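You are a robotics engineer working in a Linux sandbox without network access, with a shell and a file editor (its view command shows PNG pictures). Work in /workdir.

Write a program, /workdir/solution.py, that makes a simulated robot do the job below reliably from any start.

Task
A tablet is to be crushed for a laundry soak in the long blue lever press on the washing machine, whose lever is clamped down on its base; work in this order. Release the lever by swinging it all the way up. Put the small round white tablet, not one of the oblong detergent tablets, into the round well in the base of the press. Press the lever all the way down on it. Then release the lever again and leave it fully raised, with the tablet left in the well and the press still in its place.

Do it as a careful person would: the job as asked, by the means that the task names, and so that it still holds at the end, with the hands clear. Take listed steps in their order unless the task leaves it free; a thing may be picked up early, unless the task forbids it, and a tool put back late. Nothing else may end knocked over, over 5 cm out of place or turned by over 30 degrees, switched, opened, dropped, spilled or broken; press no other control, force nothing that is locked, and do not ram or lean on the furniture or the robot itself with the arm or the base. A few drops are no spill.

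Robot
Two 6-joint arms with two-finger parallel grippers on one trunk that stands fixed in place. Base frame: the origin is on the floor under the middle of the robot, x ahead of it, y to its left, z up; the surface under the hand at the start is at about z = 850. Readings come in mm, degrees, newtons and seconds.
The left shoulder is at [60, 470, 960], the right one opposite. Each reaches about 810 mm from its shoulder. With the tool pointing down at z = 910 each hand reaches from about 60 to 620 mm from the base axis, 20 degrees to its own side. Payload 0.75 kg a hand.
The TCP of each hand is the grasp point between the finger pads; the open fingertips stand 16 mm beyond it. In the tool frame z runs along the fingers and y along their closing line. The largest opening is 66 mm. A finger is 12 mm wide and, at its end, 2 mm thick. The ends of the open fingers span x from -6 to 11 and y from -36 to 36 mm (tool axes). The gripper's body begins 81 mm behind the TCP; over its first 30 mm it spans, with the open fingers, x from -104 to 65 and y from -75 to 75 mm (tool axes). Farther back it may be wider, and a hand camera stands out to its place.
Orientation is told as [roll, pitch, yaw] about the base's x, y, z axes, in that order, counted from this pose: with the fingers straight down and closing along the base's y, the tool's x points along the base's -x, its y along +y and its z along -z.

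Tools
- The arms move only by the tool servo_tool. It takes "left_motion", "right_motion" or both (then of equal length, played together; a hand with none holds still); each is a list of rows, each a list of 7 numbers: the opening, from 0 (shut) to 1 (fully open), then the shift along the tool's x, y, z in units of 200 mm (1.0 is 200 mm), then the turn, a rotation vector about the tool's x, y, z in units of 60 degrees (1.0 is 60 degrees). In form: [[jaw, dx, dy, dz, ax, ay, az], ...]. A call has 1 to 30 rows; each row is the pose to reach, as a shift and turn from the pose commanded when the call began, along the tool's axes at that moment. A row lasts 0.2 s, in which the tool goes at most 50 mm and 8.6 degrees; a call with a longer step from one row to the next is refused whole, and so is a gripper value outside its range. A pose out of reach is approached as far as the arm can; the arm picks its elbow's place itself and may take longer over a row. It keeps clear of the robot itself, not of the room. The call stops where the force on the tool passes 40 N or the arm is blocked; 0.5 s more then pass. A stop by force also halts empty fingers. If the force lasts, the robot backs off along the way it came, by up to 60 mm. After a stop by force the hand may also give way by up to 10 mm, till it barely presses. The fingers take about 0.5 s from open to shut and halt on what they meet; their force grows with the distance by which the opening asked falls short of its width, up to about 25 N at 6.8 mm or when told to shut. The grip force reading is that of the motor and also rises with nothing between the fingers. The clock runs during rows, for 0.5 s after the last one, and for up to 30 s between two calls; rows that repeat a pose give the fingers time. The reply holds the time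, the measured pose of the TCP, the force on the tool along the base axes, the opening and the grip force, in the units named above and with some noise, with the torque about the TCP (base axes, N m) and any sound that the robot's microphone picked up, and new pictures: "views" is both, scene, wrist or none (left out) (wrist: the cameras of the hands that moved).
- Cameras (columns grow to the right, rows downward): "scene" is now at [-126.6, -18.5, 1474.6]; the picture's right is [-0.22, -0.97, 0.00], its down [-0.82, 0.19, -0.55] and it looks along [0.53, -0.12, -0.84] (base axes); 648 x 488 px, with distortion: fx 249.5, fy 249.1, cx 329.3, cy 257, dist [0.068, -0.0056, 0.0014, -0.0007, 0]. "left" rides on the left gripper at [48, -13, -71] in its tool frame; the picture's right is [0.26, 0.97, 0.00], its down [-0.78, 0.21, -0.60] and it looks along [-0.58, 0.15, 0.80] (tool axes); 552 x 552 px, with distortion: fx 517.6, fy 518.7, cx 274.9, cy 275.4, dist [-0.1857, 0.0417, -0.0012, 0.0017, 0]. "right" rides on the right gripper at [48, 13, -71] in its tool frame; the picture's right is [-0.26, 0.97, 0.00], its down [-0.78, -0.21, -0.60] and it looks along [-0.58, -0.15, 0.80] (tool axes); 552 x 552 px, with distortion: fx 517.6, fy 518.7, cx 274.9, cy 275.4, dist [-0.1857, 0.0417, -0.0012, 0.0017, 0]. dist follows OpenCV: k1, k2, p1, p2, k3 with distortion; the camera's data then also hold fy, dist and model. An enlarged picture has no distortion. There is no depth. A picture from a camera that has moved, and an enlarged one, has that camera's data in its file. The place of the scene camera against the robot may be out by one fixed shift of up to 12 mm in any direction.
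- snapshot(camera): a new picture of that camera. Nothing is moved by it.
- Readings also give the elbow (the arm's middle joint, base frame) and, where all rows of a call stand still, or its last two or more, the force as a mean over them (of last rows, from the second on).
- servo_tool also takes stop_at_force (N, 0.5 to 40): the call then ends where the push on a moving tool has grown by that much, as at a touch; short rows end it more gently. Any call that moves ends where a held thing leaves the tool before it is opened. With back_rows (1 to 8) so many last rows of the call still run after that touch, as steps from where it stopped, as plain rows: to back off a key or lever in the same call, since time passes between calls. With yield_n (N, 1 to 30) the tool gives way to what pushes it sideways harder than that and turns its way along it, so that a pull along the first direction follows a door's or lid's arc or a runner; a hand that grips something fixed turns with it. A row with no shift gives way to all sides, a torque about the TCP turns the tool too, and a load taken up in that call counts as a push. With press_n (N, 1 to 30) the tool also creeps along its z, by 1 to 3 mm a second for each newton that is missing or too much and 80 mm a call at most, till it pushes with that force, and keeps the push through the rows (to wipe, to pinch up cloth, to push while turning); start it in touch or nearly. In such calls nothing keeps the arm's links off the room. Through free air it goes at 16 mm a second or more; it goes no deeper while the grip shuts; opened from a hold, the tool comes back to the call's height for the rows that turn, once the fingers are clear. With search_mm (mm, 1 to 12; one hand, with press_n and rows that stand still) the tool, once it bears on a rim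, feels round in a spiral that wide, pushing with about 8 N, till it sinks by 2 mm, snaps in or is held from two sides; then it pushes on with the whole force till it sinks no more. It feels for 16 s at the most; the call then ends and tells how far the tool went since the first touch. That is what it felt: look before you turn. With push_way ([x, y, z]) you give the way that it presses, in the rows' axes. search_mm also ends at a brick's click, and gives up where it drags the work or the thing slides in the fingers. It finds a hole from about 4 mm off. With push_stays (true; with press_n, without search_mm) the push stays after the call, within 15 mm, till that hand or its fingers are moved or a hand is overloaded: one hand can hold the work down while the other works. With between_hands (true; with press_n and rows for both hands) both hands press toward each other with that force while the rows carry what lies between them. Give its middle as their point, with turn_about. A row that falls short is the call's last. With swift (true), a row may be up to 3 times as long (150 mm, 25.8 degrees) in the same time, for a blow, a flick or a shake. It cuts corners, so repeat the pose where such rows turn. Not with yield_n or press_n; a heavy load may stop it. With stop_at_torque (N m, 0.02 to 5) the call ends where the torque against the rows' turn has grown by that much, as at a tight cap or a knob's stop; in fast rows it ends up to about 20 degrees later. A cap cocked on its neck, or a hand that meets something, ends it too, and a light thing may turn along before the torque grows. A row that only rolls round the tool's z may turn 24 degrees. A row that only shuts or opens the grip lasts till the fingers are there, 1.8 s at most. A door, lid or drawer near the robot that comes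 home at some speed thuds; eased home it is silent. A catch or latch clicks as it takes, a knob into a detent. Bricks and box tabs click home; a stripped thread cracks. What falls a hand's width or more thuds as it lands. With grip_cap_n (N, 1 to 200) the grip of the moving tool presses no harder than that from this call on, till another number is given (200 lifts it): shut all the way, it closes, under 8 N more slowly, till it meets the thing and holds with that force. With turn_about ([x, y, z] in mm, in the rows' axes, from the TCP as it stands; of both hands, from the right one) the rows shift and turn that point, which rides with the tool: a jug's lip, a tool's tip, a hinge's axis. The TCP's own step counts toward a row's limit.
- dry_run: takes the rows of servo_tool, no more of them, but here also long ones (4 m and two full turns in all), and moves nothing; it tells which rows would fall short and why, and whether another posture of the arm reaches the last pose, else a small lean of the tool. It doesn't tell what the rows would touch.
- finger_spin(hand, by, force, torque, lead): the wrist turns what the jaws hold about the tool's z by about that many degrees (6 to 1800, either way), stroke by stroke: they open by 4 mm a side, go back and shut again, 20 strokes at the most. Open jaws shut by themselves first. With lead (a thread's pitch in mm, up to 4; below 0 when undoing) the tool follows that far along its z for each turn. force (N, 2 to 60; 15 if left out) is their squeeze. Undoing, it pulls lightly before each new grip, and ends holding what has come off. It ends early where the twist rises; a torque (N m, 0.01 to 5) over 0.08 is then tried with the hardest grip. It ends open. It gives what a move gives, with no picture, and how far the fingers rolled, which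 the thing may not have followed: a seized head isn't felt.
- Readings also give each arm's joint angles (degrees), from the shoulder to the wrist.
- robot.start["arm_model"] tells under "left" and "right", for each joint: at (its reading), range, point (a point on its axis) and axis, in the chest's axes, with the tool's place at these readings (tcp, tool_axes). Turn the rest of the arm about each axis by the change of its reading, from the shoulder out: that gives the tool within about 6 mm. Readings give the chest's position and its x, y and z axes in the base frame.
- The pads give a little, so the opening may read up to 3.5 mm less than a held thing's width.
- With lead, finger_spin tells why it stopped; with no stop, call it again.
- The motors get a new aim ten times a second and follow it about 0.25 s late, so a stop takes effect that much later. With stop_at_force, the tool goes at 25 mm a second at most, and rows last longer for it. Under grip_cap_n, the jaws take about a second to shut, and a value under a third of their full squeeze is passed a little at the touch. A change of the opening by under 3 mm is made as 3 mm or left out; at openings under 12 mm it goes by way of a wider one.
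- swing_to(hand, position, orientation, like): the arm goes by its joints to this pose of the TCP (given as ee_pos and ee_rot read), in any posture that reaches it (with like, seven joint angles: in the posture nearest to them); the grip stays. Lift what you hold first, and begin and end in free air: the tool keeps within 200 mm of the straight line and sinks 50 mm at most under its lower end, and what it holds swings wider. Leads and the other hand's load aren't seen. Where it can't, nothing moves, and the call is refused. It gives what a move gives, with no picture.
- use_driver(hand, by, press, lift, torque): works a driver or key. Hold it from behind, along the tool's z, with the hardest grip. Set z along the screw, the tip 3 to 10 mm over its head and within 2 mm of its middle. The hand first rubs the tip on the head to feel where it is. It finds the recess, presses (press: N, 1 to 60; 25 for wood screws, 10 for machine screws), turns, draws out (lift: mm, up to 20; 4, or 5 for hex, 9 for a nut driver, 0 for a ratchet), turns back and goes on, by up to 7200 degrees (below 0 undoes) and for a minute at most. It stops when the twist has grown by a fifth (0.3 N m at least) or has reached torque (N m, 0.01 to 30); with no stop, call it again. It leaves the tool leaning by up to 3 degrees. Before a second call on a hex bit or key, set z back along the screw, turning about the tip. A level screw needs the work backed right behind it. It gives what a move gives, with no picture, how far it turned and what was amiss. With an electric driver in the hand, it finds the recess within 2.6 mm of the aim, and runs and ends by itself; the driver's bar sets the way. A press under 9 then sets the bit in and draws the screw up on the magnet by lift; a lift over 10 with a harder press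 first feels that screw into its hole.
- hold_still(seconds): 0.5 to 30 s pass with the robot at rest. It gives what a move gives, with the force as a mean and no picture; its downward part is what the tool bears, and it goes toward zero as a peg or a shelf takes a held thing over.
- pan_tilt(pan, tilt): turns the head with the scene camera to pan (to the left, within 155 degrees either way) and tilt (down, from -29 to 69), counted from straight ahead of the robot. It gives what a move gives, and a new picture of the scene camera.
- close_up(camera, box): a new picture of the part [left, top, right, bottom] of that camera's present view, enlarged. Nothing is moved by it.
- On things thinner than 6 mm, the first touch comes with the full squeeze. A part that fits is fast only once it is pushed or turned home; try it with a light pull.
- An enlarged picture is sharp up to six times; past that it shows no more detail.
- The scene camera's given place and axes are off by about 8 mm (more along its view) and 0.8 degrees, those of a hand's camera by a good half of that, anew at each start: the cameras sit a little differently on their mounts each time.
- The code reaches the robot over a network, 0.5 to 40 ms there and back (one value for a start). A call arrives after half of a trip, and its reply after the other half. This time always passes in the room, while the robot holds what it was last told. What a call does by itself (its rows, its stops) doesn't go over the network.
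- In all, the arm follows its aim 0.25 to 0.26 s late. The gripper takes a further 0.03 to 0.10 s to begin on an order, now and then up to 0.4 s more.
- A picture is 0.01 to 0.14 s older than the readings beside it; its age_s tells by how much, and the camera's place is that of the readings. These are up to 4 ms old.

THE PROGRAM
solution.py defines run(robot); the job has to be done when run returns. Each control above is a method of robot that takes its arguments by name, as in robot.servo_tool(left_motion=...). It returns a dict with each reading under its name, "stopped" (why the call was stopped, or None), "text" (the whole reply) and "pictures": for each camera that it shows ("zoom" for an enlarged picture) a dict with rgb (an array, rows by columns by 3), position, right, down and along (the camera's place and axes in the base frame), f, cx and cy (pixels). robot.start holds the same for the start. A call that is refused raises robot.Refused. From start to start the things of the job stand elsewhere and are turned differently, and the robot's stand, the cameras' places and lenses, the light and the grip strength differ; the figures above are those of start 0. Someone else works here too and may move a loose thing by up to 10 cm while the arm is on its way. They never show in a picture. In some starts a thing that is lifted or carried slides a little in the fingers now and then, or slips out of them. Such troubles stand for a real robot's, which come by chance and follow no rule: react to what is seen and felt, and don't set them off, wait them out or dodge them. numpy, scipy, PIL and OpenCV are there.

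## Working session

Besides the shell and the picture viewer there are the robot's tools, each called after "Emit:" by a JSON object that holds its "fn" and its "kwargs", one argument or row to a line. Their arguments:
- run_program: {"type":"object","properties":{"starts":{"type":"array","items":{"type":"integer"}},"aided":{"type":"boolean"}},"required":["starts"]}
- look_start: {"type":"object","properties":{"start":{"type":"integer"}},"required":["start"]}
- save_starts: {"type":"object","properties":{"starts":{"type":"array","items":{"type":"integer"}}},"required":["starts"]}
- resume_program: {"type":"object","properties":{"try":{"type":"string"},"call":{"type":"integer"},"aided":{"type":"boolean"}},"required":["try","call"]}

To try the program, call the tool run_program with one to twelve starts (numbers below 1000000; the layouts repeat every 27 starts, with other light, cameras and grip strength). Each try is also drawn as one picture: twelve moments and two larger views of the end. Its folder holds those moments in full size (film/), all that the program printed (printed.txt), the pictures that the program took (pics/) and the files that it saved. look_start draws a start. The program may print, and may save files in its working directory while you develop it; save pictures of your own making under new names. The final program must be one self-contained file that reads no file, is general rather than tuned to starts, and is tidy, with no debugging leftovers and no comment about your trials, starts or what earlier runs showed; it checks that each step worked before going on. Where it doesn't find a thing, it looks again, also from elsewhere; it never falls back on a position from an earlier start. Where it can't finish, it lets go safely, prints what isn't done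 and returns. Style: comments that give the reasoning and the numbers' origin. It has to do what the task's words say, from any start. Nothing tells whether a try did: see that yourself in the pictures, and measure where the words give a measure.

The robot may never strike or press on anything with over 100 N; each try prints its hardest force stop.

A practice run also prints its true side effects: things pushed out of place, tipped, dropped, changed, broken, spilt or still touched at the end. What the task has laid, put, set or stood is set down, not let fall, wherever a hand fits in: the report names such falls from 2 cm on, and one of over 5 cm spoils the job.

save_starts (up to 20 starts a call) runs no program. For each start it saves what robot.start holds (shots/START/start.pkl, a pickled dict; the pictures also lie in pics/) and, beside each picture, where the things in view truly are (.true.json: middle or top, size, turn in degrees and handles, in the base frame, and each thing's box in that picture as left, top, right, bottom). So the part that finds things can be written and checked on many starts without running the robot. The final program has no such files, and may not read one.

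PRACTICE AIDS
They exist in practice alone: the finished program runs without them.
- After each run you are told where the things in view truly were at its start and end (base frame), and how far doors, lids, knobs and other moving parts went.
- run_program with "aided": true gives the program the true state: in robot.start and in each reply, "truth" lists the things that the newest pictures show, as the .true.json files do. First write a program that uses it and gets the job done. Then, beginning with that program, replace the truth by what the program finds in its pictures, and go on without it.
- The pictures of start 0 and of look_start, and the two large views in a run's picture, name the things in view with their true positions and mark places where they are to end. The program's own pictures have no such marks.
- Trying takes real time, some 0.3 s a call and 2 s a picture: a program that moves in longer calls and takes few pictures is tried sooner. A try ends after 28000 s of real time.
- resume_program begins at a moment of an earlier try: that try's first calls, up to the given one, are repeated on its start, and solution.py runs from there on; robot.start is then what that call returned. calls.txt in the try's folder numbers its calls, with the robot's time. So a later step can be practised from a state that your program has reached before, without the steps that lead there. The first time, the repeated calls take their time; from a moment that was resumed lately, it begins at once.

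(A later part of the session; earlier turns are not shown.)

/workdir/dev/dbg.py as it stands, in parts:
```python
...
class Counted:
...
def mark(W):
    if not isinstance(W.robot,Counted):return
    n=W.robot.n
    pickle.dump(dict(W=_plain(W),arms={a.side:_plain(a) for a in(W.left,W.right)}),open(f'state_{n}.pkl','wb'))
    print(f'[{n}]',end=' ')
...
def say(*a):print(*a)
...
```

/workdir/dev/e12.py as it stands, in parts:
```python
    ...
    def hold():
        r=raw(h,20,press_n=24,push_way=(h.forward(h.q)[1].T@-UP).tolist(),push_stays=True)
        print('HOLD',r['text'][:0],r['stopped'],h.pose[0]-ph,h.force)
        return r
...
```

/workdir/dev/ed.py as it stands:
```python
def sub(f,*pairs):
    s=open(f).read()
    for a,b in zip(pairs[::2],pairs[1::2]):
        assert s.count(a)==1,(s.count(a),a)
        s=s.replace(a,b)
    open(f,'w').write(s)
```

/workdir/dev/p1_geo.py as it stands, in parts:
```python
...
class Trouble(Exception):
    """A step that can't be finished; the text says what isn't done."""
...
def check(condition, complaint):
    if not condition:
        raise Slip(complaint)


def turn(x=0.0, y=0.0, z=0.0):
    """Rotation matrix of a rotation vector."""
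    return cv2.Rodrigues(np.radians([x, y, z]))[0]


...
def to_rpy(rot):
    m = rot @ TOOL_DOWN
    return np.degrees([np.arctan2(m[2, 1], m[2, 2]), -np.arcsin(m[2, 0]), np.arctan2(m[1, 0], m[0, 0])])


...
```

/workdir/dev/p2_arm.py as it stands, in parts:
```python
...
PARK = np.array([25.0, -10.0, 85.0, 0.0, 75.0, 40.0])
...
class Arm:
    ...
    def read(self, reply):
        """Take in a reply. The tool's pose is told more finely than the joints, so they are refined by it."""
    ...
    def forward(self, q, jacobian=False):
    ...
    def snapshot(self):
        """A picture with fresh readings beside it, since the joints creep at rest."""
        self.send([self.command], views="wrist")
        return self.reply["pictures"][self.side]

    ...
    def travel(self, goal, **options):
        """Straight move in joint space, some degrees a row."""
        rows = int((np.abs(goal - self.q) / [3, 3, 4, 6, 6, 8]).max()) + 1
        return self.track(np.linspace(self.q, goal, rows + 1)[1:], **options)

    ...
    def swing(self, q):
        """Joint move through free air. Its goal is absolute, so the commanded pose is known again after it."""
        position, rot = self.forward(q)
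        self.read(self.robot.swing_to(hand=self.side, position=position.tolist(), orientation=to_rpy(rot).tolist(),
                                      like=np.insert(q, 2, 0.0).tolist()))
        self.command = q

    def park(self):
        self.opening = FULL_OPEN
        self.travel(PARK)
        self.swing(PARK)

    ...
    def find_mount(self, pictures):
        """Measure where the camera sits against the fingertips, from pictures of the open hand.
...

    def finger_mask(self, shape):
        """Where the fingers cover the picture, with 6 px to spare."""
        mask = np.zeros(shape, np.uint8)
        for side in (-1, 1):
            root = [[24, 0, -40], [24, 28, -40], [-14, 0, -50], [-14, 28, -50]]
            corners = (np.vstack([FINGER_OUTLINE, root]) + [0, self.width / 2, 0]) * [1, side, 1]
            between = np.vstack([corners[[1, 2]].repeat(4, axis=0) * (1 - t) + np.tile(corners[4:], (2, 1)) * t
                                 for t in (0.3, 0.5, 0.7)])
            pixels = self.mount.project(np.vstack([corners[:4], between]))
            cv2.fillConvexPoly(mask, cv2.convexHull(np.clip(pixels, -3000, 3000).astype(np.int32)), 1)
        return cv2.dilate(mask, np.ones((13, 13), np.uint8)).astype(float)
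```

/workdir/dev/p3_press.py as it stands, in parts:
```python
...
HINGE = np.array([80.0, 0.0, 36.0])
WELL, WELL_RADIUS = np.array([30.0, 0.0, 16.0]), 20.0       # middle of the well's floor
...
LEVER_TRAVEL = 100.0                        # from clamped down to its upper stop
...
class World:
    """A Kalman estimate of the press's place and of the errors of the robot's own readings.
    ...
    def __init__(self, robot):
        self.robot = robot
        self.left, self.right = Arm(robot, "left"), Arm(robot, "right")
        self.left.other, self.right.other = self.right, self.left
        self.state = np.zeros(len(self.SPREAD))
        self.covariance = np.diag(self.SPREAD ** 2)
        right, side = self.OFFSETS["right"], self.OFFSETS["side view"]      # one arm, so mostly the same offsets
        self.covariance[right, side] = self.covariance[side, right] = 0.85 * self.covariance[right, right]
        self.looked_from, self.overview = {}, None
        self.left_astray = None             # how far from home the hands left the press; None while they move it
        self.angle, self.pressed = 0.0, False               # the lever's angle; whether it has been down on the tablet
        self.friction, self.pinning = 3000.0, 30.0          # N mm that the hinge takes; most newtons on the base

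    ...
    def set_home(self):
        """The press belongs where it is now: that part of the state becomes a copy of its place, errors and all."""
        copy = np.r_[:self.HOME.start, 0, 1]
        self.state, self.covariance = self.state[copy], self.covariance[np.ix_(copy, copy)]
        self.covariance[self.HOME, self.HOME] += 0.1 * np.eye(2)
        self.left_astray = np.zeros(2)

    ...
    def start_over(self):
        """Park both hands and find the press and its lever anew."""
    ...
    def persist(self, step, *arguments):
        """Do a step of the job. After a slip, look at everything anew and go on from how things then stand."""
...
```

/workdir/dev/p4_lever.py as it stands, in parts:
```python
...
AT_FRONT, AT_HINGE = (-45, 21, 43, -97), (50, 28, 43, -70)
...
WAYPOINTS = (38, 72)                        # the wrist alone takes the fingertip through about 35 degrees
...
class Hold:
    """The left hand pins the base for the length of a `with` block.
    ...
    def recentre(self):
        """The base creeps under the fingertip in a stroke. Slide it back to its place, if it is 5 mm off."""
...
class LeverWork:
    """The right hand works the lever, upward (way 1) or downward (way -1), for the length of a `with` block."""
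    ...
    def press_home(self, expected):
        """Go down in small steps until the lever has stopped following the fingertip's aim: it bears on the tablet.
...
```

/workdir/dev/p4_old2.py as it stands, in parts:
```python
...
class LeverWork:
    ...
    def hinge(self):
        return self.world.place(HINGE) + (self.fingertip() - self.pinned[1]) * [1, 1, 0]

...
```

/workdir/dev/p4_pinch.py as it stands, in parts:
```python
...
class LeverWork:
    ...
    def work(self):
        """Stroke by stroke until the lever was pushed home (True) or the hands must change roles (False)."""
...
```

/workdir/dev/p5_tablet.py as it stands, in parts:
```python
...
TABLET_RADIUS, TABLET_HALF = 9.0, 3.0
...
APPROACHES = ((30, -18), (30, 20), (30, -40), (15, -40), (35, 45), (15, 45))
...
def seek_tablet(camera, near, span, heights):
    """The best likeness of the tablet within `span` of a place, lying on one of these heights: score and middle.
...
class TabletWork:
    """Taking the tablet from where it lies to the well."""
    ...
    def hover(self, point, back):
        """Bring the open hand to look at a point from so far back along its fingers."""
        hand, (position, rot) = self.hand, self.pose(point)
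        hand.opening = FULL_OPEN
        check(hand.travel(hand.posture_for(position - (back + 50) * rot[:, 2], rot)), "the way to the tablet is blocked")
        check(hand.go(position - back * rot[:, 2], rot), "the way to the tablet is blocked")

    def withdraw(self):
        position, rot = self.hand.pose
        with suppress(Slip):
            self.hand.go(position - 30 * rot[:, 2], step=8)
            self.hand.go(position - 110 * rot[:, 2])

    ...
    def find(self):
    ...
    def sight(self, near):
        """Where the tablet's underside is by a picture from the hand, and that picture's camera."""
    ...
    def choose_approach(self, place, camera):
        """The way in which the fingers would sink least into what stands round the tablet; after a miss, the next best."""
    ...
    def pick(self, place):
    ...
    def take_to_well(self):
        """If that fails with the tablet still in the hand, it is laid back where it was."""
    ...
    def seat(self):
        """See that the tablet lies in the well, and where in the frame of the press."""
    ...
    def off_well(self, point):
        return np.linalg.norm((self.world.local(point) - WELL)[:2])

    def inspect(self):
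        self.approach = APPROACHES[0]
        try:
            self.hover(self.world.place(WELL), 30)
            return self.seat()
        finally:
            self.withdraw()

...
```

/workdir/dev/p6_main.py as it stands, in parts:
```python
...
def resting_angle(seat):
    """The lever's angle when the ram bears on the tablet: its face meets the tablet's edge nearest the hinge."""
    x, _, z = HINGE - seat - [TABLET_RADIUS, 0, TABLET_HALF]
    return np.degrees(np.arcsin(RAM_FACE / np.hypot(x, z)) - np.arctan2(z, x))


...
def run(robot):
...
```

```bash
cd /workdir/dev; cat p5_tablet.py p6_main.py dbg.py e52.py
```

```text
# ------------------------------------------------------------------ the tablet

TABLET_RADIUS, TABLET_HALF = 9.0, 3.0
OUTLINE_RADIUS = 8.9                        # its rim has 16 facets
SOAP_TOP = 26.0                             # the highest thing near the press that the tablet can lie on
GRIP = HEEL + [1.7, 0, 1.0]                 # under the held tablet's middle: level with the heel, 2 mm ahead
GRIP_FORCE = 10                             # newtons; a tablet splits at about 30
SEAT = WELL - [7, 0, 0]                     # the farther from the hinge it lies, the lower the lever gets
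# Ways to take it: tilt, and heading from the line of the arm. In that line the wrist roll is at its stop, so a
# held tablet stays on one side of it. The first two suit the well; the others, a tablet beside the soap or the base.
APPROACHES = ((30, -18), (30, 20), (30, -40), (15, -40), (35, 45), (15, 45))
PICK_OPEN = 30.0
SPOKES = np.array([turn(z=around)[:, 0] for around in range(0, 360, 15)])
GRID = 0.5                                  # mm to a pixel of a view from above


def seek_tablet(camera, near, span, heights):
    """The best likeness of the tablet within `span` of a place, lying on one of these heights: score and middle.

    The score is the share of its outline that has an edge, for a white inside: 0.7 or more
    on the soap, 0.45 to 0.7 on the white top or in the well, and up to 0.35 for other things.
    """
    rgb = cv2.GaussianBlur(balanced(camera.picture["rgb"]).astype(np.float32), (0, 0), 0.8)
    steps = np.arange(-span - 14, span + 14.1, GRID)
    best = 0.0, near
    for height in heights:
        grid = np.stack(np.broadcast_arrays(near[0] + steps[:, None], near[1] + steps, TOP_Z + height + TABLET_HALF), -1)
        pixels = camera.project(grid.reshape(-1, 3)).reshape(*grid.shape[:2], 2).astype(np.float32)
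        view = cv2.remap(rgb, pixels, None, cv2.INTER_LINEAR, borderMode=cv2.BORDER_REPLICATE)
        shade = 220 * np.log(view + 20)     # like grey levels in full light, and with as much contrast in shadow
        slope_x, slope_y = (gaussian_filter(shade, (0.8, 0.8, 0), order=order) for order in ((1, 0, 0), (0, 1, 0)))
        sight = grid[len(steps) // 2, len(steps) // 2] - camera.position
        side = 0.6 * TABLET_HALF * sight[:2] / sight[2]     # seen aslant, its bevelled side lengthens it
        score = np.zeros(grid.shape[:2])
        for spoke in SPOKES[:, :2]:
            x, y = spoke
            across = np.linalg.norm(slope_x * x + slope_y * y, axis=2)
            along = np.linalg.norm(slope_y * x - slope_x * y, axis=2)
            edge = np.clip((across - 1.5 * along) / (across + 4), 0, 1)
            offset = (OUTLINE_RADIUS * spoke + side * np.tanh(4 * side @ spoke)) / GRID
            score += shift(edge, -offset, order=1) / len(SPOKES)
        inside = cv2.blur(view, (21, 21))
        score *= (inside.min(axis=2) > 0.75 * inside.max(axis=2)) & (inside.min(axis=2) > 40)
        peak = np.unravel_index(score.argmax(), score.shape)
        if score[peak] > best[0]:
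            best = score[peak], grid[peak]
    return best


def ground(world, camera, points):
    """The height of what a picture from above shows at these points.

    The machine's top is white, the base is blue, and anything else that is coloured is taken for the soap.
    """
    rgb = balanced(camera.picture["rgb"])
    coloured = (np.ptp(rgb, axis=2) > 0.2 * rgb.max(axis=2)) & (rgb.max(axis=2) > 40)
    heights = sample(coloured * np.where(rgb[..., 2] > rgb[..., 0], BASE_TOP, SOAP_TOP), camera.project(points), 0)
    off_well = np.linalg.norm((world.local(points) - WELL)[:, :2], axis=1)
    return np.select([off_well < WELL_RADIUS, off_well < RIM_RADIUS], [WELL[2], RIM_Z], heights)


class TabletWork:
    """Taking the tablet from where it lies to the well."""

    def __init__(self, world):
        self.world, self.hand = world, world.right
        self.approach, self.misses = APPROACHES[0], 0

    def pose(self, point, up=0.0, approach=None):
        """The hand's pose with the tablet's underside, held or to be held, so far over a point."""
        tilt, heading = approach or self.approach
        x, y, _ = point - self.hand.shoulder
        rot = leaning(tilt, np.degrees(np.arctan2(y, x)) + heading)
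        return point + up * UP - rot @ GRIP, rot

    def underside(self):
        position, rot = self.hand.pose
        return position + rot @ GRIP

    def hover(self, point, back):
        """Bring the open hand to look at a point from so far back along its fingers."""
        hand, (position, rot) = self.hand, self.pose(point)
        hand.opening = FULL_OPEN
        check(hand.travel(hand.posture_for(position - (back + 50) * rot[:, 2], rot)), "the way to the tablet is blocked")
        check(hand.go(position - back * rot[:, 2], rot), "the way to the tablet is blocked")

    def withdraw(self):
        position, rot = self.hand.pose
        with suppress(Slip):
            self.hand.go(position - 30 * rot[:, 2], step=8)
            self.hand.go(position - 110 * rot[:, 2])

    def views(self):
        """Cameras and the squares to search with them: from the head, then from the hand all round the soap."""
        world, hand = self.world, self.hand
        hand.park()
        for y in (-130, 130):
            near = world.place([0, y, SOAP_TOP / 2])
            yield world.scene_camera(world.zoom([near], 54)), near, 130
        for x, y in ((-10, -50), (-50, -150), (50, -150), (-10, -230), (-40, 60)):
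            near = world.place([x, y, SOAP_TOP / 2])
            with suppress(Slip):
                self.hover(near, 120)
                yield hand.camera(hand.snapshot()), near, 70

    def find(self):
        best = 0, None
        for camera, near, span in self.views():
            found = seek_tablet(camera, near, span, [SOAP_TOP / 2])
            say('seek',round(found[0],2),self.world.local(found[1]));keep(camera,near,span,[13])
            best = max(best, found, key=lambda f: f[0])
            if best[0] > 0.6:
                break
        check(best[0] > 0.37, "the tablet isn't to be seen")
        return best[1] - TABLET_HALF * UP

    def sight(self, near):
        """Where the tablet's underside is by a picture from the hand, and that picture's camera."""
        camera = self.hand.camera(self.hand.snapshot())
        score, middle = seek_tablet(camera, near, 50, (0, SOAP_TOP / 2, SOAP_TOP))
        check(score > 0.4, "the tablet isn't where it was seen")
        height = np.percentile(ground(self.world, camera, middle + 13 * SPOKES), 60)        # of what it lies on
        say('sight',round(score,2),self.world.local(middle),height,trutab(self.world));keep(camera,near,50,(0,13,26))
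        return camera.on_level(camera.project(middle), TOP_Z + height + TABLET_HALF)[0] - TABLET_HALF * UP, camera

    def choose_approach(self, place, camera):
        """The way in which the fingers would sink least into what stands round the tablet; after a miss, the next best."""
        fingers = np.array([[2.7 + x * (5 + back / 5), side * (PICK_OPEN / 2 + y * (2 + back / 4)), 16 - back]
                            for x, y, side, back in product((-1, 0, 1), (0, 1), (-1, 1), range(0, 32, 4))])
        costs = []
        for approach in APPROACHES:
            position, rot = self.pose(place, 4, approach)
            points = position + fingers @ rot.T
            sunk = np.maximum(TOP_Z + ground(self.world, camera, points) - points[:, 2], 0).sum()
            with suppress(Slip):
                self.hand.posture_for(*self.pose(place, 22, approach))
                costs.append((sunk, len(costs), approach))
        say('approach',[(round(c[0]),c[2]) for c in sorted(costs)])
        check(costs, "the tablet is out of reach")
        self.approach = sorted(costs)[self.misses % len(costs)][2]

    def touch_down(self, point):
        """Lower the hand till it trails its way by 2.5 mm, then take the load off."""
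        hand = self.hand
        hand.settle(*self.pose(point, 8), within=0.8)
        for depth in (4, 9, 14, 19):
            check(hand.go(*self.pose(point, -depth), step=4), "the hand met something")
            say('down',depth,self.underside()-point,hand.force)
            if self.underside()[2] > point[2] - depth + 2.5:
                break
        hand.send([hand.q + SAG + hand.strain(hand.q, 3 * UP)] * 2)      # within the joints' friction

    @property
    def holding(self):
        return self.hand.opening == 0 and 13 < self.hand.width < 20

    def pick(self, place):
        hand = self.hand
        self.hover(place, 70)
        place, camera = self.sight(place)
        self.choose_approach(place, camera)
        if self.approach != APPROACHES[0]:
            self.hover(place, 70)
            place, _ = self.sight(place)
        hand.opening = PICK_OPEN
        check(hand.go(*self.pose(place, 22)), "the way to the tablet is blocked")
        # A last look, in the hand's shadow and so with a lower score, for the last millimetres.
        score, middle = seek_tablet(hand.camera(hand.snapshot()), place, 10, [place[2] - TOP_Z])
        say('close',round(score,2),middle-place)
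        check(score > 0.3, "the tablet isn't where it was seen")
        place = middle - TABLET_HALF * UP
        self.misses += 1
        check(hand.go(*self.pose(place, 8), step=6), "the way to the tablet is blocked")
        self.touch_down(place)
        hand.jaws(0, rows=3, grip_cap_n=GRIP_FORCE)
        say('grip',hand.width,hand.reply['right_gripper_force'],self.underside()-place)
        check(self.holding, "the tablet isn't between the fingers")
        self.misses = 0

    def carry(self, point):
        """Take the tablet over a point, just clear of the soap so that it can't fall far."""
        undisturbed = self.hand.go(*self.pose(point * [1, 1, 0], TOP_Z + SOAP_TOP + 8), step=12)
        say('carry',self.hand.width,trutab(self.world))
        check(self.holding, "the tablet has slipped from the fingers")
        check(undisturbed, "the way to the well is blocked")

    def set_down(self, point):
        hand = self.hand
        self.touch_down(point)
        hand.jaws(23, rows=3)
        hand.go(*self.pose(self.underside(), 18), step=6)
        hand.jaws(FULL_OPEN, rows=2)

    def take_to_well(self):
        """If that fails with the tablet still in the hand, it is laid back where it was."""
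        world = self.world
        origin, approach = self.underside(), self.approach
        try:
            self.carry(origin)
            self.approach = APPROACHES[0 if approach[1] < 0 else 1]
            self.carry(world.place(SEAT))
            world.look(self.hand)
            self.set_down(world.place(SEAT))
        finally:
            if self.holding:
                self.approach = approach
                self.carry(origin)
                self.set_down(origin)

    def seat(self):
        """See that the tablet lies in the well, and where in the frame of the press."""
        world, hand = self.world, self.hand
        world.look(hand)
        camera = hand.camera(hand.reply["pictures"]["right"])
        score, middle = seek_tablet(camera, world.place(WELL), 13, [WELL[2]])
        say('seat',round(score,2),world.local(middle),trutab(world),tru(world));keep(camera,world.place(WELL),13,[16])
        check(score > 0.42 and self.off_well(middle) < 12, "the tablet isn't seen in the well")
        return world.local(middle)

    def off_well(self, point):
        return np.linalg.norm((self.world.local(point) - WELL)[:2])

    def inspect(self):
        self.approach = APPROACHES[0]
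        try:
            self.hover(self.world.place(WELL), 30)
            return self.seat()
        finally:
            self.withdraw()

    def load(self):
        """Put the tablet into the well, unless it has fallen in. Returns where it lies there."""
        self.approach = APPROACHES[0]
        place = self.find()
        if self.off_well(place) < WELL_RADIUS:
            with suppress(Slip):
                return self.inspect()
        try:
            self.pick(place)
            self.take_to_well()
            return self.seat()
        finally:
            self.hand.jaws(max(self.hand.opening, 25), rows=2)
            self.withdraw()


# ------------------------------------------------------------------ the job

RAM_FACE = 21.0                             # under the hinge, with the lever level
SURE = 1.2                                  # degrees to which the side view tells the lever's angle


def resting_angle(seat):
    """The lever's angle when the ram bears on the tablet: its face meets the tablet's edge nearest the hinge."""
    x, _, z = HINGE - seat - [TABLET_RADIUS, 0, TABLET_HALF]
    return np.degrees(np.arcsin(RAM_FACE / np.hypot(x, z)) - np.arctan2(z, x))


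def lift_lever(hold):
    for _ in range(3):
        with LeverWork(hold, 1) as work:
            work.swing(LEVER_TRAVEL + 5)    # aimed past the stop, so that the lever is pushed against it
        if hold.world.angle > LEVER_TRAVEL + 0.3:           # at its stop, the side view reads 101
            return
        hold.recentre()
    check(hold.world.angle > LEVER_TRAVEL - SURE, "the lever isn't all the way up")


def release(world):
    with Hold(world, AT_FRONT) as hold:
        lift_lever(hold)


def press_and_release(world, seat):
    """From 38 degrees down and up again, one hold does; the press is never loose while its ram is on the tablet."""
    if not world.pressed and world.angle > WAYPOINTS[0] + 10:
        with Hold(world, AT_HINGE) as hold, LeverWork(hold, -1) as work:
            work.swing(WAYPOINTS[0])
        mark(world)
    with Hold(world, AT_FRONT) as hold:
        if not world.pressed:
            with LeverWork(hold, -1) as work:
                work.press_home(resting_angle(seat))
            check(world.angle < resting_angle(seat) + SURE, "the lever isn't down on the tablet")
            world.pressed = True
        lift_lever(hold)


def run(robot):
    robot=Counted(robot)
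    try:
        world = World(robot)
        for arm in (world.left, world.right):
            arm.swing(PARK)
            arm.find_mount([robot.start["pictures"][arm.side], arm.snapshot()])
        world.start_over()
        world.set_home()
        mark(world)
        world.persist(release, world)
        world.left.park()
        mark(world)
        tablet = TabletWork(world)
        seat = world.persist(tablet.load)
        mark(world)
        say('goal',resting_angle(seat))
        world.persist(press_and_release, world, seat)
        world.left.park()
        mark(world)
        world.persist(tablet.inspect)
        world.right.park()
        print("done")
    except (Trouble, Slip) as trouble:
        print(f"not done: {trouble}")
    say(' '*1500)


import pickle
from PIL import Image
np.set_printoptions(precision=1,suppress=True,linewidth=200)
CNT=[0];NOTES=[];KEPT=[0]
def note(*a):NOTES.append(a)
_upd=World.update
def _update(self,picture,arm=None,view=None,angle_spread=1.0):
    CNT[0]+=1;NOTES.clear()
    rec=dict(picture=picture,side=arm and arm.side,q=arm and arm.q,width=arm and arm.width,mount=arm and (arm.mount.position,arm.mount.axes),view=view,spread=angle_spread,state=self.state.copy(),cov=self.covariance.copy(),angle=self.angle)
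    ok=_upd(self,picture,arm,view,angle_spread)
    q,(cam,ang),edges,fit,z=max(NOTES,key=lambda n:n[0])
    im=cam.picture['rgb'].copy()
    pts=np.vstack([contour(cam.position,press_parts(ang),edges.marks)[0],edges.rim])
    for (u,v),f,e in zip(cam.project(pts),fit,edges.expected):
        if abs(u)<3000 and abs(v)<3000: cv2.circle(im,(round(u),round(v)),2,(0,255,0) if f else (255,0,0) if e else (255,255,0),-1)
    tag=view[0] if view else 'S'
    Image.fromarray(im).save(f'fit_{CNT[0]:02d}_{tag}.jpg',quality=85)
    if q<.65:
        pickle.dump(rec,open(f'look_{CNT[0]:02d}.pkl','wb'))
        print(f'  {CNT[0]}{tag}{"" if ok else " BAD"} q{q:.2f} z{z@z:.0f} a{ang:.1f} {self.state[:3]}')
    return ok
World.update=_update
def tru(W):
    if 'truth' not in W.robot.start:return ''
    T=W.robot.snapshot(camera='scene')['truth']
    return ' '.join(f"L{t['now']}" if 'now' in t else f"P{t['centre'][0]:.0f},{t['centre'][1]:.0f}/{t['yaw']+90:.0f}{'/T'+str(t['tilt']) if t['tilt'] else ''}" for t in T if t['name'] in('pill crusher','crusher lever') and 'centre' in t)
class Counted:
    def __init__(s,r,n=0): s.__dict__.update(r=r,n=n,start=r.start,Refused=r.Refused)
    def __getattr__(s,k):
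        if k.startswith('__'):raise AttributeError(k)
        f=getattr(s.r,k)
        def g(**a):
            out=f(**a);s.n+=1;return out
        return g
def _plain(o):
    d={k:v for k,v in o.__dict__.items() if k not in('robot','left','right','reply','mount','other')}
    if 'mount' in o.__dict__:d['mount']=dict(o.mount.__dict__)
    return d
def mark(W):
    if not isinstance(W.robot,Counted):return
    n=W.robot.n
    pickle.dump(dict(W=_plain(W),arms={a.side:_plain(a) for a in(W.left,W.right)}),open(f'state_{n}.pkl','wb'))
    print(f'[{n}]',end=' ')
def load_state(robot,run,n):
    d=pickle.load(open(f'/workdir/runs/{run}/state_{n}.pkl','rb'));robot=Counted(robot,n)
    W=World.__new__(World);W.__dict__.update(d['W']);W.robot=robot
    for s in d['arms']:
        a=Arm.__new__(Arm);a.__dict__.update(d['arms'][s]);a.robot=robot;a.reply=robot.start
        m=Camera.__new__(Camera);m.__dict__.update(a.mount);a.mount=m;setattr(W,s,a)
    W.left.other,W.right.other=W.right,W.left
    return W
def keep(camera,*a):
    KEPT[0]+=1;pickle.dump((camera.picture,camera.position,camera.axes,a),open(f'tab_{KEPT[0]:02d}.pkl','wb'));Image.fromarray(camera.picture['rgb']).save(f'tab_{KEPT[0]:02d}.jpg',quality=90)
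def trutab(W):
    if 'truth' not in W.robot.start:return ''
    for c in('right','scene'):
        for t in W.robot.snapshot(camera=c)['truth']:
            if t['name']=='tablet':return f"T{t['centre']}/{t['tilt']}"
    return 'T?'
def say(*a):print(*a)
def heard(a):return ' '.join(l for l in a.reply['text'].split('\n') if 'heard' in l)

RUN,N,SPOTS='089_start12',85,[(-10,-15,11),(0,-48,0),(-10,-70,0),(22,-22,0),(-47,-110,0)]
def run(robot):
    W=load_state(robot,RUN,N);T=TabletWork(W);R=W.right
    for i,s in enumerate(SPOTS):
        print('=====',s)
        try:
            if i:
                T.approach=APPROACHES[0];T.misses=0
                def again():
                    T.approach=APPROACHES[0]
                    try:T.pick(W.place(WELL));T.carry(T.underside())
                    except Slip:R.jaws(25);T.withdraw();raise
                W.persist(again)
                if T.approach[1]<0:T.approach=APPROACHES[0]
            T.carry(W.place(s));R.jaws(30);T.withdraw();print('laid',trutab(W),W.place([0,0,0]))
            W.persist(T.load)
        except (Slip,Trouble) as e:
            print('FAIL',e);break
    print(' '*1500)
```

```bash
cd /workdir/dev; cp p5_tablet.py p5_v3.py; cp p6_main.py p6_v2.py; python - <<'E'
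from ed import sub
sub('p5_tablet.py',
'''PICK_OPEN = 30.0
SPOKES = np.array([turn(z=around)[:, 0] for around in range(0, 360, 15)])
''','''PICK_OPEN = 30.0                            # 6 mm to spare on either side of the tablet
IN_WELL = 16.0                              # it has 11 mm of play there, and against the wall it is seen up to 4 mm farther out
SPOKES = np.array([turn(z=around)[:, 0] for around in range(0, 360, 15)])      # directions in which its outline is tested
''',
'''    def pick(self, place):
        hand = self.hand
        self.hover(place, 70)
        place, camera = self.sight(place)
        self.choose_approach(place, camera)
        if self.approach != APPROACHES[0]:
            self.hover(place, 70)
            place, _ = self.sight(place)
''','''    def pick(self, place, camera):
        hand = self.hand
        self.choose_approach(place, camera)
        if self.approach != APPROACHES[0]:
            place, _ = self.sight(place)
''',
'''        """Where the tablet's underside is by a picture from the hand, and that picture's camera."""
''','''        """Where the tablet's underside is by a picture from close by, and that picture's camera."""
        self.hover(near, 70)
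''',
'''        score, middle = seek_tablet(camera, world.place(WELL), 13, [WELL[2]])
''','''        score, middle = seek_tablet(camera, world.place(WELL), IN_WELL, [WELL[2]])
''',
'''self.off_well(middle) < 12,''','''self.off_well(middle) < IN_WELL,''',
'''    def inspect(self):
        self.approach = APPROACHES[0]
        try:
            self.hover(self.world.place(WELL), 30)
            return self.seat()
        finally:
            self.withdraw()
''','''    def inspect(self):
        self.approach = APPROACHES[0]
        try:
            self.hover(self.world.place(WELL), 30)
            return self.seat()
        finally:
            self.withdraw()
''',
'''        place = self.find()
        if self.off_well(place) < WELL_RADIUS:
            with suppress(Slip):
                return self.inspect()
        try:
            self.pick(place)
''','''        place, camera = self.sight(self.find())
        if self.off_well(place) < IN_WELL:
            return self.inspect()
        try:
            self.pick(place, camera)
''')
E
grep -h "^seat\|seat " ../runs/08[7-9]*/printed.txt ../runs/09*/printed.txt | cut -c1-140; grep -n "least_squares\|find_steps\|shift(" p?_*.py | grep -v "_v\|old\|hook\|pinch\|spanner"
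```

```text
seat 0.64 [24.5  0.2 19. ] T[418.0, 5.0, 869.0]/0 L-99.9 P393,4/4
[225] seat 0.57 [23.4 -0.4 19. ] T[422.0, 7.0, 869.0]/0 L-100.0 P399,5/7
seat 0.67 [23.8 -0.5 19. ] T[492.0, -34.0, 869.0]/0 L-98.8 P468,-38/11
seat 0.63 [23.   0.5 19. ] T[510.0, 12.0, 869.0]/0 L-98.9 P487,10/5
[225] seat 0.64 [21.5  0.5 19. ] T[510.0, 11.0, 869.0]/0 L-100.0 P489,8/8
seat 0.62 [23.5  0.1 19. ] T[497.0, 2.0, 869.0]/0 L-100.0 P473,2/2
[238] seat 0.66 [22.5 -0.  19. ] T[499.0, 3.0, 869.0]/0 L-100.0 P476,2/5
seat 0.64 [26.5  0.  19. ] T[502.0, -50.0, 869.0]/0 L-100.0 P475,-51/1
[290] seat 0.63 [27.  -0.4 19. ] T[505.0, -49.0, 869.0]/0 L-99.4 P478,-50/5
seat 0.67 [25.   1.6 19. ] T[415.0, 2.0, 869.0]/0 L-99.9 P390,1/2
[233] seat 0.52 [24.1  2.8 19. ] T[415.0, 3.0, 869.0]/0 L-100.0 P391,1/2
seat 0.68 [23.6  3.2 19. ] T[497.0, 5.0, 869.0]/0 L-100.0 P473,1/2
seat 0.6 [23.   0.7 19. ] T[497.0, 3.0, 869.0]/0 L-100.0 P473,2/2
seat 0.65 [18.4 -2.1 19. ] T[492.0, 0.0, 869.0]/0 L-100.0 P474,3/2
seat 0.69 [21.5  1.1 19. ] T[496.0, 4.0, 869.0]/0 L-100.0 P474,2/2
p1_geo.py:8:from scipy.optimize import least_squares
p1_geo.py:105:def find_steps(image, pixels, normals, reach, least, allowed):
p2_arm.py:259:            found, edges = find_steps(bright, pixels, normals, reach, 6,
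p2_arm.py:265:            error = least_squares(misfit, error, loss="soft_l1", f_scale=reach / 6).x
p3_press.py:146:        found, self.edges = find_steps(-self.blue, self.pixels, self.normals, reach, 4, blue_to_other)
p5_tablet.py:44:            score += shift(edge, -offset, order=1) / len(SPOKES)
```

```bash
cd /workdir/dev; python - <<'E'
from ed import sub
sub('p5_tablet.py',
'''        place, camera = self.sight(self.find())
        if self.off_well(place) < IN_WELL:
            return self.inspect()
        try:
            self.pick(place, camera)
            self.take_to_well()
            return self.seat()
''','''        near = self.find()
        try:
            place, camera = self.sight(near)
            if self.off_well(place) > IN_WELL:
                self.pick(place, camera)
                self.take_to_well()
            return self.seat()
''')
sub('p2_arm.py',
'''    def finger_mask(self, shape):''','''    def calibrate(self):
        """Park the arm and find its camera's mount; against other backgrounds, if the first is too dark."""
        pictures = [self.robot.start["pictures"][self.side]]
        for inward in (0, 15, 30):
            self.swing(PARK + [inward, 0, 0, 0, inward, 0])
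            pictures.append(self.snapshot())
            if self.find_mount(pictures):
                return
        raise Trouble(f"the {self.side} fingertips aren't to be seen")

    def finger_mask(self, shape):''',
'''        position, rot = self.forward(q)
        self.read(self.robot.swing_to(hand=self.side, position=position.tolist(), orientation=to_rpy(rot).tolist(),
                                      like=np.insert(q, 2, 0.0).tolist()))
        self.command = q
''','''        position, rot = self.forward(q)
        try:
            self.read(self.robot.swing_to(hand=self.side, position=position.tolist(), orientation=to_rpy(rot).tolist(),
                                          like=np.insert(q, 2, 0.0).tolist()))
            self.command = q
        except self.robot.Refused:
            check(self.travel(q), f"the {self.side} arm is blocked")
''')
s=open('p6_main.py').read()
s=s[:s.index('def run(robot):')]+'''def run(robot):
    robot=Counted(robot)
    world = World(robot)
    tablet = TabletWork(world)
    try:
        world.left.calibrate()
        world.right.calibrate()
        world.start_over()
        world.set_home()
        mark(world)
        world.persist(release, world)
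        mark(world)
        seat = world.persist(tablet.load)
        world.done = 2
        mark(world)
        say('goal',resting_angle(seat))
        world.persist(press_and_release, world, seat)
        mark(world)
        world.persist(tablet.inspect)
        print("done")
    except (Trouble, Slip, robot.Refused) as trouble:       # every step has let go on its way out
        print(f"stopped, since {trouble}; not done: {'; '.join(STEPS[world.done:])}")
    for arm in (world.right, world.left):
        with suppress(Slip):
            arm.park()
    say(' '*1500)
'''
open('p6_main.py','w').write(s)
E
cat p6_main.py | sed -n 1,45p
```

```text
# ------------------------------------------------------------------ the job

RAM_FACE = 21.0                             # under the hinge, with the lever level
SURE = 1.2                                  # degrees to which the side view tells the lever's angle


def resting_angle(seat):
    """The lever's angle when the ram bears on the tablet: its face meets the tablet's edge nearest the hinge."""
    x, _, z = HINGE - seat - [TABLET_RADIUS, 0, TABLET_HALF]
    return np.degrees(np.arcsin(RAM_FACE / np.hypot(x, z)) - np.arctan2(z, x))


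def lift_lever(hold):
    for _ in range(3):
        with LeverWork(hold, 1) as work:
            work.swing(LEVER_TRAVEL + 5)    # aimed past the stop, so that the lever is pushed against it
        if hold.world.angle > LEVER_TRAVEL + 0.3:           # at its stop, the side view reads 101
            return
        hold.recentre()
    check(hold.world.angle > LEVER_TRAVEL - SURE, "the lever isn't all the way up")


def release(world):
    with Hold(world, AT_FRONT) as hold:
        lift_lever(hold)


def press_and_release(world, seat):
    """From 38 degrees down and up again, one hold does; the press is never loose while its ram is on the tablet."""
    if not world.pressed and world.angle > WAYPOINTS[0] + 10:
        with Hold(world, AT_HINGE) as hold, LeverWork(hold, -1) as work:
            work.swing(WAYPOINTS[0])
        mark(world)
    with Hold(world, AT_FRONT) as hold:
        if not world.pressed:
            with LeverWork(hold, -1) as work:
                work.press_home(resting_angle(seat))
            check(world.angle < resting_angle(seat) + SURE, "the lever isn't down on the tablet")
            world.pressed = True
        lift_lever(hold)


def run(robot):
```

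```bash
cd /workdir/dev; cat > p6_main.py <<'E'


# ------------------------------------------------------------------ the job

STEPS = ("release the lever", "put the tablet into the well", "press the lever down on it",
         "release the lever again", "see that the tablet has stayed in the well")
RAM_FACE = 21.0                             # under the hinge, with the lever level
SURE = 1.2                                  # degrees to which the side view tells the lever's angle


def resting_angle(seat):
    """The lever's angle when the ram bears on the tablet: its face meets the tablet's edge nearest the hinge."""
    x, _, z = HINGE - seat - [TABLET_RADIUS, 0, TABLET_HALF]
    return np.degrees(np.arcsin(RAM_FACE / np.hypot(x, z)) - np.arctan2(z, x))


def lift_lever(hold):
    for _ in range(3):
        with LeverWork(hold, 1) as work:
            work.swing(LEVER_TRAVEL + 5)    # aimed past the stop, so that the lever is pushed against it
        if hold.world.angle > LEVER_TRAVEL + 0.3:           # at its stop, the side view reads 101
            return
        hold.recentre()
    check(hold.world.angle > LEVER_TRAVEL - SURE, "the lever isn't all the way up")


def release(world):
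    with Hold(world, AT_FRONT) as hold:
        lift_lever(hold)
    world.left.park()


def press_and_release(world, seat):
    """From 38 degrees down and up again, one hold does; the press is never loose while its ram is on the tablet."""
    if world.done < 3 and world.angle > WAYPOINTS[0] + 10:
        with Hold(world, AT_HINGE) as hold, LeverWork(hold, -1) as work:
            work.swing(WAYPOINTS[0])
        mark(world)
    with Hold(world, AT_FRONT) as hold:
        if world.done < 3:
            with LeverWork(hold, -1) as work:
                work.press_home(resting_angle(seat))
            check(world.angle < resting_angle(seat) + SURE, "the lever isn't down on the tablet")
            world.done = 3
        lift_lever(hold)
    world.left.park()


def run(robot):
    robot=Counted(robot)
    world = World(robot)
    tablet = TabletWork(world)
    try:
        world.left.calibrate()
        world.right.calibrate()
        world.start_over()
        world.set_home()
        mark(world)
        world.persist(release, world)
        world.done = 1
        mark(world)
        seat = world.persist(tablet.load)
        world.done = 2
        mark(world)
        say('goal',resting_angle(seat))
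        world.persist(press_and_release, world, seat)
        world.done = 4
        mark(world)
        world.persist(tablet.inspect)
        print("Done: the tablet has been pressed and lies in the well, and the lever is fully raised.")
    except (Trouble, Slip, robot.Refused) as trouble:       # each step lets go on its way out
        print(f"Stopped, as {trouble}. Not done: {'; '.join(STEPS[world.done:])}.")
    for arm in (world.right, world.left):
        with suppress(Slip):
            arm.park()
    say(' '*1500)
E
python - <<'E'
from ed import sub
sub('p3_press.py','''        self.angle, self.pressed = 0.0, False               # the lever's angle; whether it has been down on the tablet
''','''        self.angle, self.done = 0.0, 0      # the lever's angle; how many steps of the job are done
''')
E
./mk.sh p1_geo.py p2_arm.py p3_press.py p4_lever.py p5_tablet.py p6_main.py dbg.py; cd ..; python -m pyflakes solution.py 2>&1 | head; python -c "import solution"; grep -n pressed solution.py
```

```text
python3.13: No module named pyflakes
1365:        print("Done: the tablet has been pressed and lies in the well, and the lever is fully raised.")
```

Emit:
{"fn": "run_program", "kwargs": {
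  "starts": [24,11,23],
  "aided": true
}}

```text
start 24: the program ran to its end; ended at 342 s after 252 calls; force stops 0; side effects: none; picture: runs/092_start24/film.png
truly, at the start (base frame, mm): crusher lever middle [380.0, 0.0, 885.0], turned to 0.0 degrees (shut -100.0, open 0.0); tablet middle [373.0, -120.0, 879.0], turned 90.0 degrees; pill crusher top [413.0, 0.0, 863.0], turned -90.0 degrees; gall soap bar middle [373.0, -120.0, 863.0], turned 90.0 degrees; pill crusher middle [383.0, 0.0, 872.0], turned -90.0 degrees; button middle [393.0, 100.0, 852.0], turned 90.0 degrees; bottle cap middle [643.0, 20.0, 1063.0], turned -90.0 degrees; dosing cup middle [543.0, 140.0, 880.0], turned 90.0 degrees; washing machine program dial middle [299.0, -65.0, 776.0], turned to -0.0 degrees (shut 0.0, open 315.0); washing machine soap drawer middle [390.0, 116.0, 770.0], slid to 0.0 (shut 0.0, open 200.0); sponge middle [500.0, -280.0, 866.0]; washing machine power button middle [307.0, -220.0, 760.0], slid to -0.0 (shut 0.0, open 2.0); laundry liquid bottle middle [643.0, 20.0, 959.0], turned -90.0 degrees
truly, at the end (base frame, mm): crusher lever middle [476.0, 3.0, 968.0], turned to -100.0 degrees (shut -100.0, open 0.0); tablet middle [405.0, 2.0, 869.0], turned 99.0 degrees; pill crusher top [413.0, 1.0, 863.0], turned -88.0 degrees; sponge middle [500.0, -280.0, 866.0]; cleaning cloth middle [468.0, 402.0, 853.0], its own corners [[579.0, 288.0, 854.0], [584.0, 505.0, 853.0], [364.0, 512.0, 854.0], [359.0, 294.0, 853.0]], 100% lying open; spray bottle trigger middle [750.0, -263.0, 1075.0], turned to -0.0 degrees (shut 0.0, open 20.0); dosing cup middle [543.0, 140.0, 880.0], turned 90.0 degrees; gall soap bar middle [375.0, -118.0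, 863.0], turned 90.0 degrees; bottle cap middle [643.0, 20.0, 1063.0], turned -90.0 degrees; button middle [393.0, 100.0, 852.0], turned 90.0 degrees; detergent tablet middle [642.0, -230.0, 861.0], turned 102.0 degrees; spray bottle middle [744.0, -299.0, 985.0], turned -100.0 degrees; detergent tablet middle [642.0, -170.0, 861.0], turned 108.0 degrees; tablet tub middle [663.0, -200.0, 872.0], turned 90.0 degrees; detergent tablet middle [684.0, -230.0, 861.0], turned 90.0 degrees; washing machine start button middle [307.0, -325.0, 760.0], slid to -0.0 (shut 0.0, open 2.0)
truly, parts that move: crusher lever turns from -100 (shut) to 0 (open) degrees: 0 at the start, -100 to 0 on the way, -100 at the end; washing machine program dial turns from 0 (shut) to 315 (open) degrees: -0 at the start, -0 to -0 on the way, -0 at the end; washing machine soap drawer slides from 0 (shut) to 200 (open) mm: 0 at the start, 0 to 0 on the way, 0 at the end; washing machine power button slides from 0 (shut) to 2 (open) mm: -0 at the start, -0 to -0 on the way, -0 at the end; tumble dryer start button slides from 0 (shut) to 2 (open) mm: -0 at the start, -0 to -0 on the way, -0 at the end; washing machine start button slides from 0 (shut) to 2 (open) mm: -0 at the start, -0 to -0 on the way, -0 at the end; spray bottle trigger turns from 0 (shut) to 20 (open) degrees: -0 at the start, -0 to -0 on the way, -0 at the end; washer tap turns from 0 (shut) to 90 (open) degrees: 90 at the start, 90 to 90 on the way, 90 at the end
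F15,26 L-14.2 P387,-6/2 
>12.7 felt 13.15 f2190 H[-0.  0. -0.] F13,26 L-11.6 P387,-6/2 
>12.0 felt 12.64 f2190 H[ 0. -0.  0.] F17,24 L-11.1 P387,-6/2 
>11.3 felt 11.98 f2190 H[ 0.   0.1 -0. ] F13,25 L-10.5 P387,-6/2 
>10.6 felt 11.24 f2190 H[0. 0. 0.] F14,25 L-9.7 P387,-6/2 
>9.9 felt 10.76 f2190 H[-0.   0.1 -0.1] F14,26 L-9.2 P387,-6/2 
>9.2 felt 10.53 f2190 H[-0.  0. -0.] F13,26 L-8.9 P387,-6/2 
>8.5 felt 10.44 f2190 H[-0. -0. -0.] F16,26 L-8.8 P387,-6/2 
side view 9.1 [ 1.8 -5.9] 2.3 L-9.0 P386,-6/2
>38.0 felt 37.82 f2190 H[-0.1  0.2 -0.7] F13,29 L-37.5 P386,-5/1 
>72.0 felt 71.14 f2237 H[ 0.4 -0.1 -0.8] F20,26 L-71.4 P386,-5/1 
pin [-54.4   0.1  14.8]
>105.0 felt 99.68 f2464 H[ 7.5  3.1 -0.7] F36,30 L-100.0 P395,-5/4 
side view 101.0 [10.8 -4.8] 3.8 L-100.0 P395,-5/3
drag [-10.8   4.8] [-12.    5.8   0. ] L-100.0 P383,-1/2
[240] seat 0.58 [22.5  2.2 19. ] T[405.0, 2.0, 869.0]/0 L-100.0 P383,0/2
Done: the tablet has been pressed and lies in the well, and the lever is fully raised.

start 11: the program ran to its end; ended at 339 s after 247 calls; force stops 0; side effects: none; picture: runs/092_start11/film.png
truly, at the start (base frame, mm): crusher lever middle [382.0, 0.0, 885.0], turned to 0.0 degrees (shut -100.0, open 0.0); tablet middle [375.0, -120.0, 879.0], turned 90.0 degrees; pill crusher top [415.0, 0.0, 863.0], turned -90.0 degrees; gall soap bar middle [375.0, -120.0, 863.0], turned 90.0 degrees; button middle [395.0, 100.0, 852.0], turned 90.0 degrees; pill crusher middle [385.0, 0.0, 872.0], turned -90.0 degrees; bottle cap middle [645.0, 20.0, 1063.0], turned -90.0 degrees; dosing cup middle [545.0, 140.0, 880.0], turned 90.0 degrees; washing machine program dial middle [299.0, -65.0, 776.0], turned to -0.0 degrees (shut 0.0, open 315.0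); washing machine soap drawer middle [390.0, 116.0, 770.0], slid to 0.0 (shut 0.0, open 200.0); sponge middle [500.0, -280.0, 866.0]; washing machine power button middle [307.0, -220.0, 760.0], slid to -0.0 (shut 0.0, open 2.0); laundry liquid bottle middle [645.0, 20.0, 959.0], turned -90.0 degrees; washing machine start button middle [307.0, -325.0, 760.0], slid to -0.0 (shut 0.0, open 2.0)
truly, at the end (base frame, mm): crusher lever middle [478.0, 3.0, 968.0], turned to -100.0 degrees (shut -100.0, open 0.0); tablet middle [406.0, 1.0, 869.0], turned 99.0 degrees; pill crusher top [414.0, 2.0, 863.0], turned -88.0 degrees; sponge middle [500.0, -280.0, 866.0]; cleaning cloth middle [468.0, 402.0, 853.0], its own corners [[579.0, 288.0, 854.0], [584.0, 505.0, 853.0], [364.0, 512.0, 854.0], [359.0, 294.0, 853.0]], 100% lying open; spray bottle trigger middle [751.0, -263.0, 1075.0], turned to -0.0 degrees (shut 0.0, open 20.0); dosing cup middle [545.0, 140.0, 880.0], turned 90.0 degrees; gall soap bar middle [376.0, -118.0, 863.0], turned 90.0 degrees; bottle cap middle [645.0, 20.0, 1063.0], turned -90.0 degrees; button middle [395.0, 100.0, 852.0], turned 90.0 degrees; detergent tablet middle [644.0, -230.0, 861.0], turned 102.0 degrees; spray bottle middle [744.0, -300.0, 985.0], turned -100.0 degrees; detergent tablet middle [644.0, -170.0, 861.0], turned 108.0 degrees; tablet tub middle [665.0, -200.0, 872.0], turned 90.0 degrees; detergent tablet middle [686.0, -230.0, 861.0], turned 90.0 degrees; washing machine start button middle [307.0, -325.0, 760.0], slid to -0.0 (shut 0.0, open 2.0)
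truly, parts that move: crusher lever turns from -100 (shut) to 0 (open) degrees: 0 at the start, -100 to 0 on the way, -100 at the end; washing machine program dial turns from 0 (shut) to 315 (open) degrees: -0 at the start, -0 to -0 on the way, -0 at the end; washing machine soap drawer slides from 0 (shut) to 200 (open) mm: 0 at the start, 0 to 0 on the way, 0 at the end; washing machine power button slides from 0 (shut) to 2 (open) mm: -0 at the start, -0 to -0 on the way, -0 at the end; washing machine start button slides from 0 (shut) to 2 (open) mm: -0 at the start, -0 to -0 on the way, -0 at the end; tumble dryer start button slides from 0 (shut) to 2 (open) mm: -0 at the start, -0 to -0 on the way, -0 at the end; tumble dryer power button slides from 0 (shut) to 2 (open) mm: -0 at the start, -0 to -0 on the way, -0 at the end; spray bottle trigger turns from 0 (shut) to 20 (open) degrees: -0 at the start, -0 to -0 on the way, -0 at the end
F11,25 L-14.9 P388,-4/1 
>14.3 felt 14.44 f1522 H[ 0.  0. -0.] F10,26 L-12.9 P388,-4/1 
>12.3 felt 12.20 f1522 H[0. 0. 0.] F11,25 L-10.7 P388,-4/1 
>11.6 felt 12.05 f1522 H[ 0.  0. -0.] F14,25 L-10.5 P388,-4/1 
>10.9 felt 10.80 f1522 H[ 0.  0. -0.] F10,25 L-9.2 P388,-4/1 
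>10.2 felt 10.57 f1522 H[-0.1 -0.   0. ] F17,23 L-9.0 P388,-4/1 
>9.5 felt 10.32 f1522 H[-0.   0.1  0. ] F15,24 L-8.8 P388,-4/1 
>8.8 felt 10.10 f1522 H[ 0. -0. -0.] F11,24 L-8.6 P388,-4/1 
side view 8.9 [ 1.5 -3.3] 0.5 L-8.8 P388,-4/1
>38.0 felt 36.99 f1522 H[ 0.   0.2 -0.3] F12,22 L-36.8 P388,-3/1 
>72.0 felt 71.07 f1788 H[ 0.3  0.1 -0.4] F17,25 L-71.5 P388,-3/1 
pin [-53.6   0.5  14.5]
>105.0 felt 99.56 f2033 H[ 8.   2.9 -0.4] F31,29 L-100.0 P397,-2/2 
side view 100.8 [10.2 -1.4] 2.3 L-100.0 P396,-1/2
drag [-10.2   1.4] [-11.7   2.6  -0.1] L-100.0 P385,1/2
[235] seat 0.66 [21.5 -0.4 19. ] T[406.0, 1.0, 869.0]/0 L-100.0 P384,1/2
Done: the tablet has been pressed and lies in the well, and the lever is fully raised.

start 23: the program ran to its end; ended at 361 s after 260 calls; force stops 0; side effects: none; picture: runs/092_start23/film.png
truly, at the start (base frame, mm): crusher lever middle [459.0, 50.0, 885.0], turned to 0.0 degrees (shut -100.0, open 0.0); tablet middle [452.0, -70.0, 879.0], turned 90.0 degrees; pill crusher top [492.0, 50.0, 863.0], turned -90.0 degrees; gall soap bar middle [452.0, -70.0, 863.0], turned 90.0 degrees; button middle [472.0, 150.0, 852.0], turned 90.0 degrees; pill crusher middle [462.0, 50.0, 872.0], turned -90.0 degrees; washing machine program dial middle [349.0, -15.0, 776.0], turned to -0.0 degrees (shut 0.0, open 315.0); washing machine soap drawer middle [440.0, 166.0, 770.0], slid to 0.0 (shut 0.0, open 200.0); washing machine power button middle [357.0, -170.0, 760.0], slid to -0.0 (shut 0.0, open 2.0); dosing cup middle [622.0, 190.0, 880.0], turned 90.0 degrees; sponge middle [550.0, -230.0, 866.0]; tumble dryer start button middle [337.0, 355.0, 760.0], slid to -0.0 (shut 0.0, open 2.0); bottle cap middle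 [722.0, 70.0, 1063.0], turned -90.0 degrees; washing machine start button middle [357.0, -275.0, 760.0], slid to -0.0 (shut 0.0, open 2.0)
truly, at the end (base frame, mm): crusher lever middle [556.0, 58.0, 968.0], turned to -100.0 degrees (shut -100.0, open 0.0); tablet middle [484.0, 53.0, 869.0], turned 98.0 degrees; pill crusher top [493.0, 54.0, 863.0], turned -86.0 degrees; sponge middle [550.0, -230.0, 866.0]; button middle [472.0, 150.0, 852.0], turned 90.0 degrees; cleaning cloth middle [518.0, 452.0, 853.0], its own corners [[629.0, 338.0, 854.0], [634.0, 555.0, 853.0], [414.0, 562.0, 854.0], [409.0, 344.0, 853.0]], 100% lying open; dosing cup middle [622.0, 190.0, 880.0], turned 90.0 degrees; gall soap bar middle [452.0, -67.0, 863.0], turned 90.0 degrees; bottle cap middle [722.0, 70.0, 1063.0], turned -90.0 degrees; pill crusher middle [463.0, 51.0, 872.0], turned -86.0 degrees; washing machine start button middle [357.0, -275.0, 760.0], slid to -0.0 (shut 0.0, open 2.0); tumble dryer start button middle [337.0, 355.0, 760.0], slid to -0.0 (shut 0.0, open 2.0); washing machine soap drawer middle [440.0, 166.0, 770.0], slid to 0.0 (shut 0.0, open 200.0); spray bottle trigger middle [829.0, -213.0, 1075.0], turned to -0.0 degrees (shut 0.0, open 20.0); washing machine power button middle [357.0, -170.0, 760.0], slid to -0.0 (shut 0.0, open 2.0); tumble dryer power button middle [337.0, 460.0, 760.0], slid to -0.0 (shut 0.0, open 2.0)
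truly, parts that move: crusher lever turns from -100 (shut) to 0 (open) degrees: 0 at the start, -100 to 0 on the way, -100 at the end; washing machine program dial turns from 0 (shut) to 315 (open) degrees: -0 at the start, -0 to -0 on the way, -0 at the end; washing machine soap drawer slides from 0 (shut) to 200 (open) mm: 0 at the start, 0 to 0 on the way, 0 at the end; washing machine power button slides from 0 (shut) to 2 (open) mm: -0 at the start, -0 to -0 on the way, -0 at the end; tumble dryer start button slides from 0 (shut) to 2 (open) mm: -0 at the start, -0 to -0 on the way, -0 at the end; washing machine start button slides from 0 (shut) to 2 (open) mm: -0 at the start, -0 to -0 on the way, -0 at the end; tumble dryer power button slides from 0 (shut) to 2 (open) mm: -0 at the start, -0 to -0 on the way, -0 at the end; spray bottle trigger turns from 0 (shut) to 20 (open) degrees: -0 at the start, -0 to -0 on the way, -0 at the end
.  0. -0.] F14,29 L-13.3 P464,47/2 
>12.6 felt 12.20 f2089 H[0. 0. 0.] F12,28 L-11.2 P464,47/2 
>11.9 felt 11.83 f2089 H[ 0. -0.  0.] F14,29 L-10.7 P464,47/2 
>11.2 felt 11.25 f2089 H[0. 0. 0.] F15,28 L-10.1 P464,47/2 
>10.5 felt 10.18 f2089 H[-0.  0. -0.] F12,29 L-9.0 P464,47/2 
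>9.8 felt 10.09 f2089 H[ 0. -0.  0.] F14,29 L-8.9 P464,47/2 
>9.1 felt 9.90 f2089 H[ 0.  0. -0.] F19,28 L-8.7 P464,47/2 
>8.4 felt 9.84 f2089 H[0. 0. 0.] F14,28 L-8.6 P464,47/2 
side view 9.2 [ 0.5 -2.4] 2.5 L-8.8 P464,48/2
>38.0 felt 37.38 f2089 H[ 0.2  0.  -0.4] F19,28 L-36.9 P464,48/2 
>72.0 felt 71.23 f2252 H[ 0.6  0.2 -0.5] F15,26 L-71.6 P465,48/2 
pin [-52.9   1.8  15. ]
>105.0 felt 100.28 f2453 H[ 5.3  4.4 -0.6] F23,27 L-100.0 P474,51/5 
side view 101.0 [11.7  0.9] 4.4 L-100.0 P475,51/4
drag [-11.7  -0.9] [-12.1   0.4   0.1] L-100.0 P463,51/4
[248] seat 0.71 [21.5 -0.2 19. ] T[484.0, 53.0, 869.0]/0 L-100.0 P463,51/4
Done: the tablet has been pressed and lies in the well, and the lever is fully raised.
```

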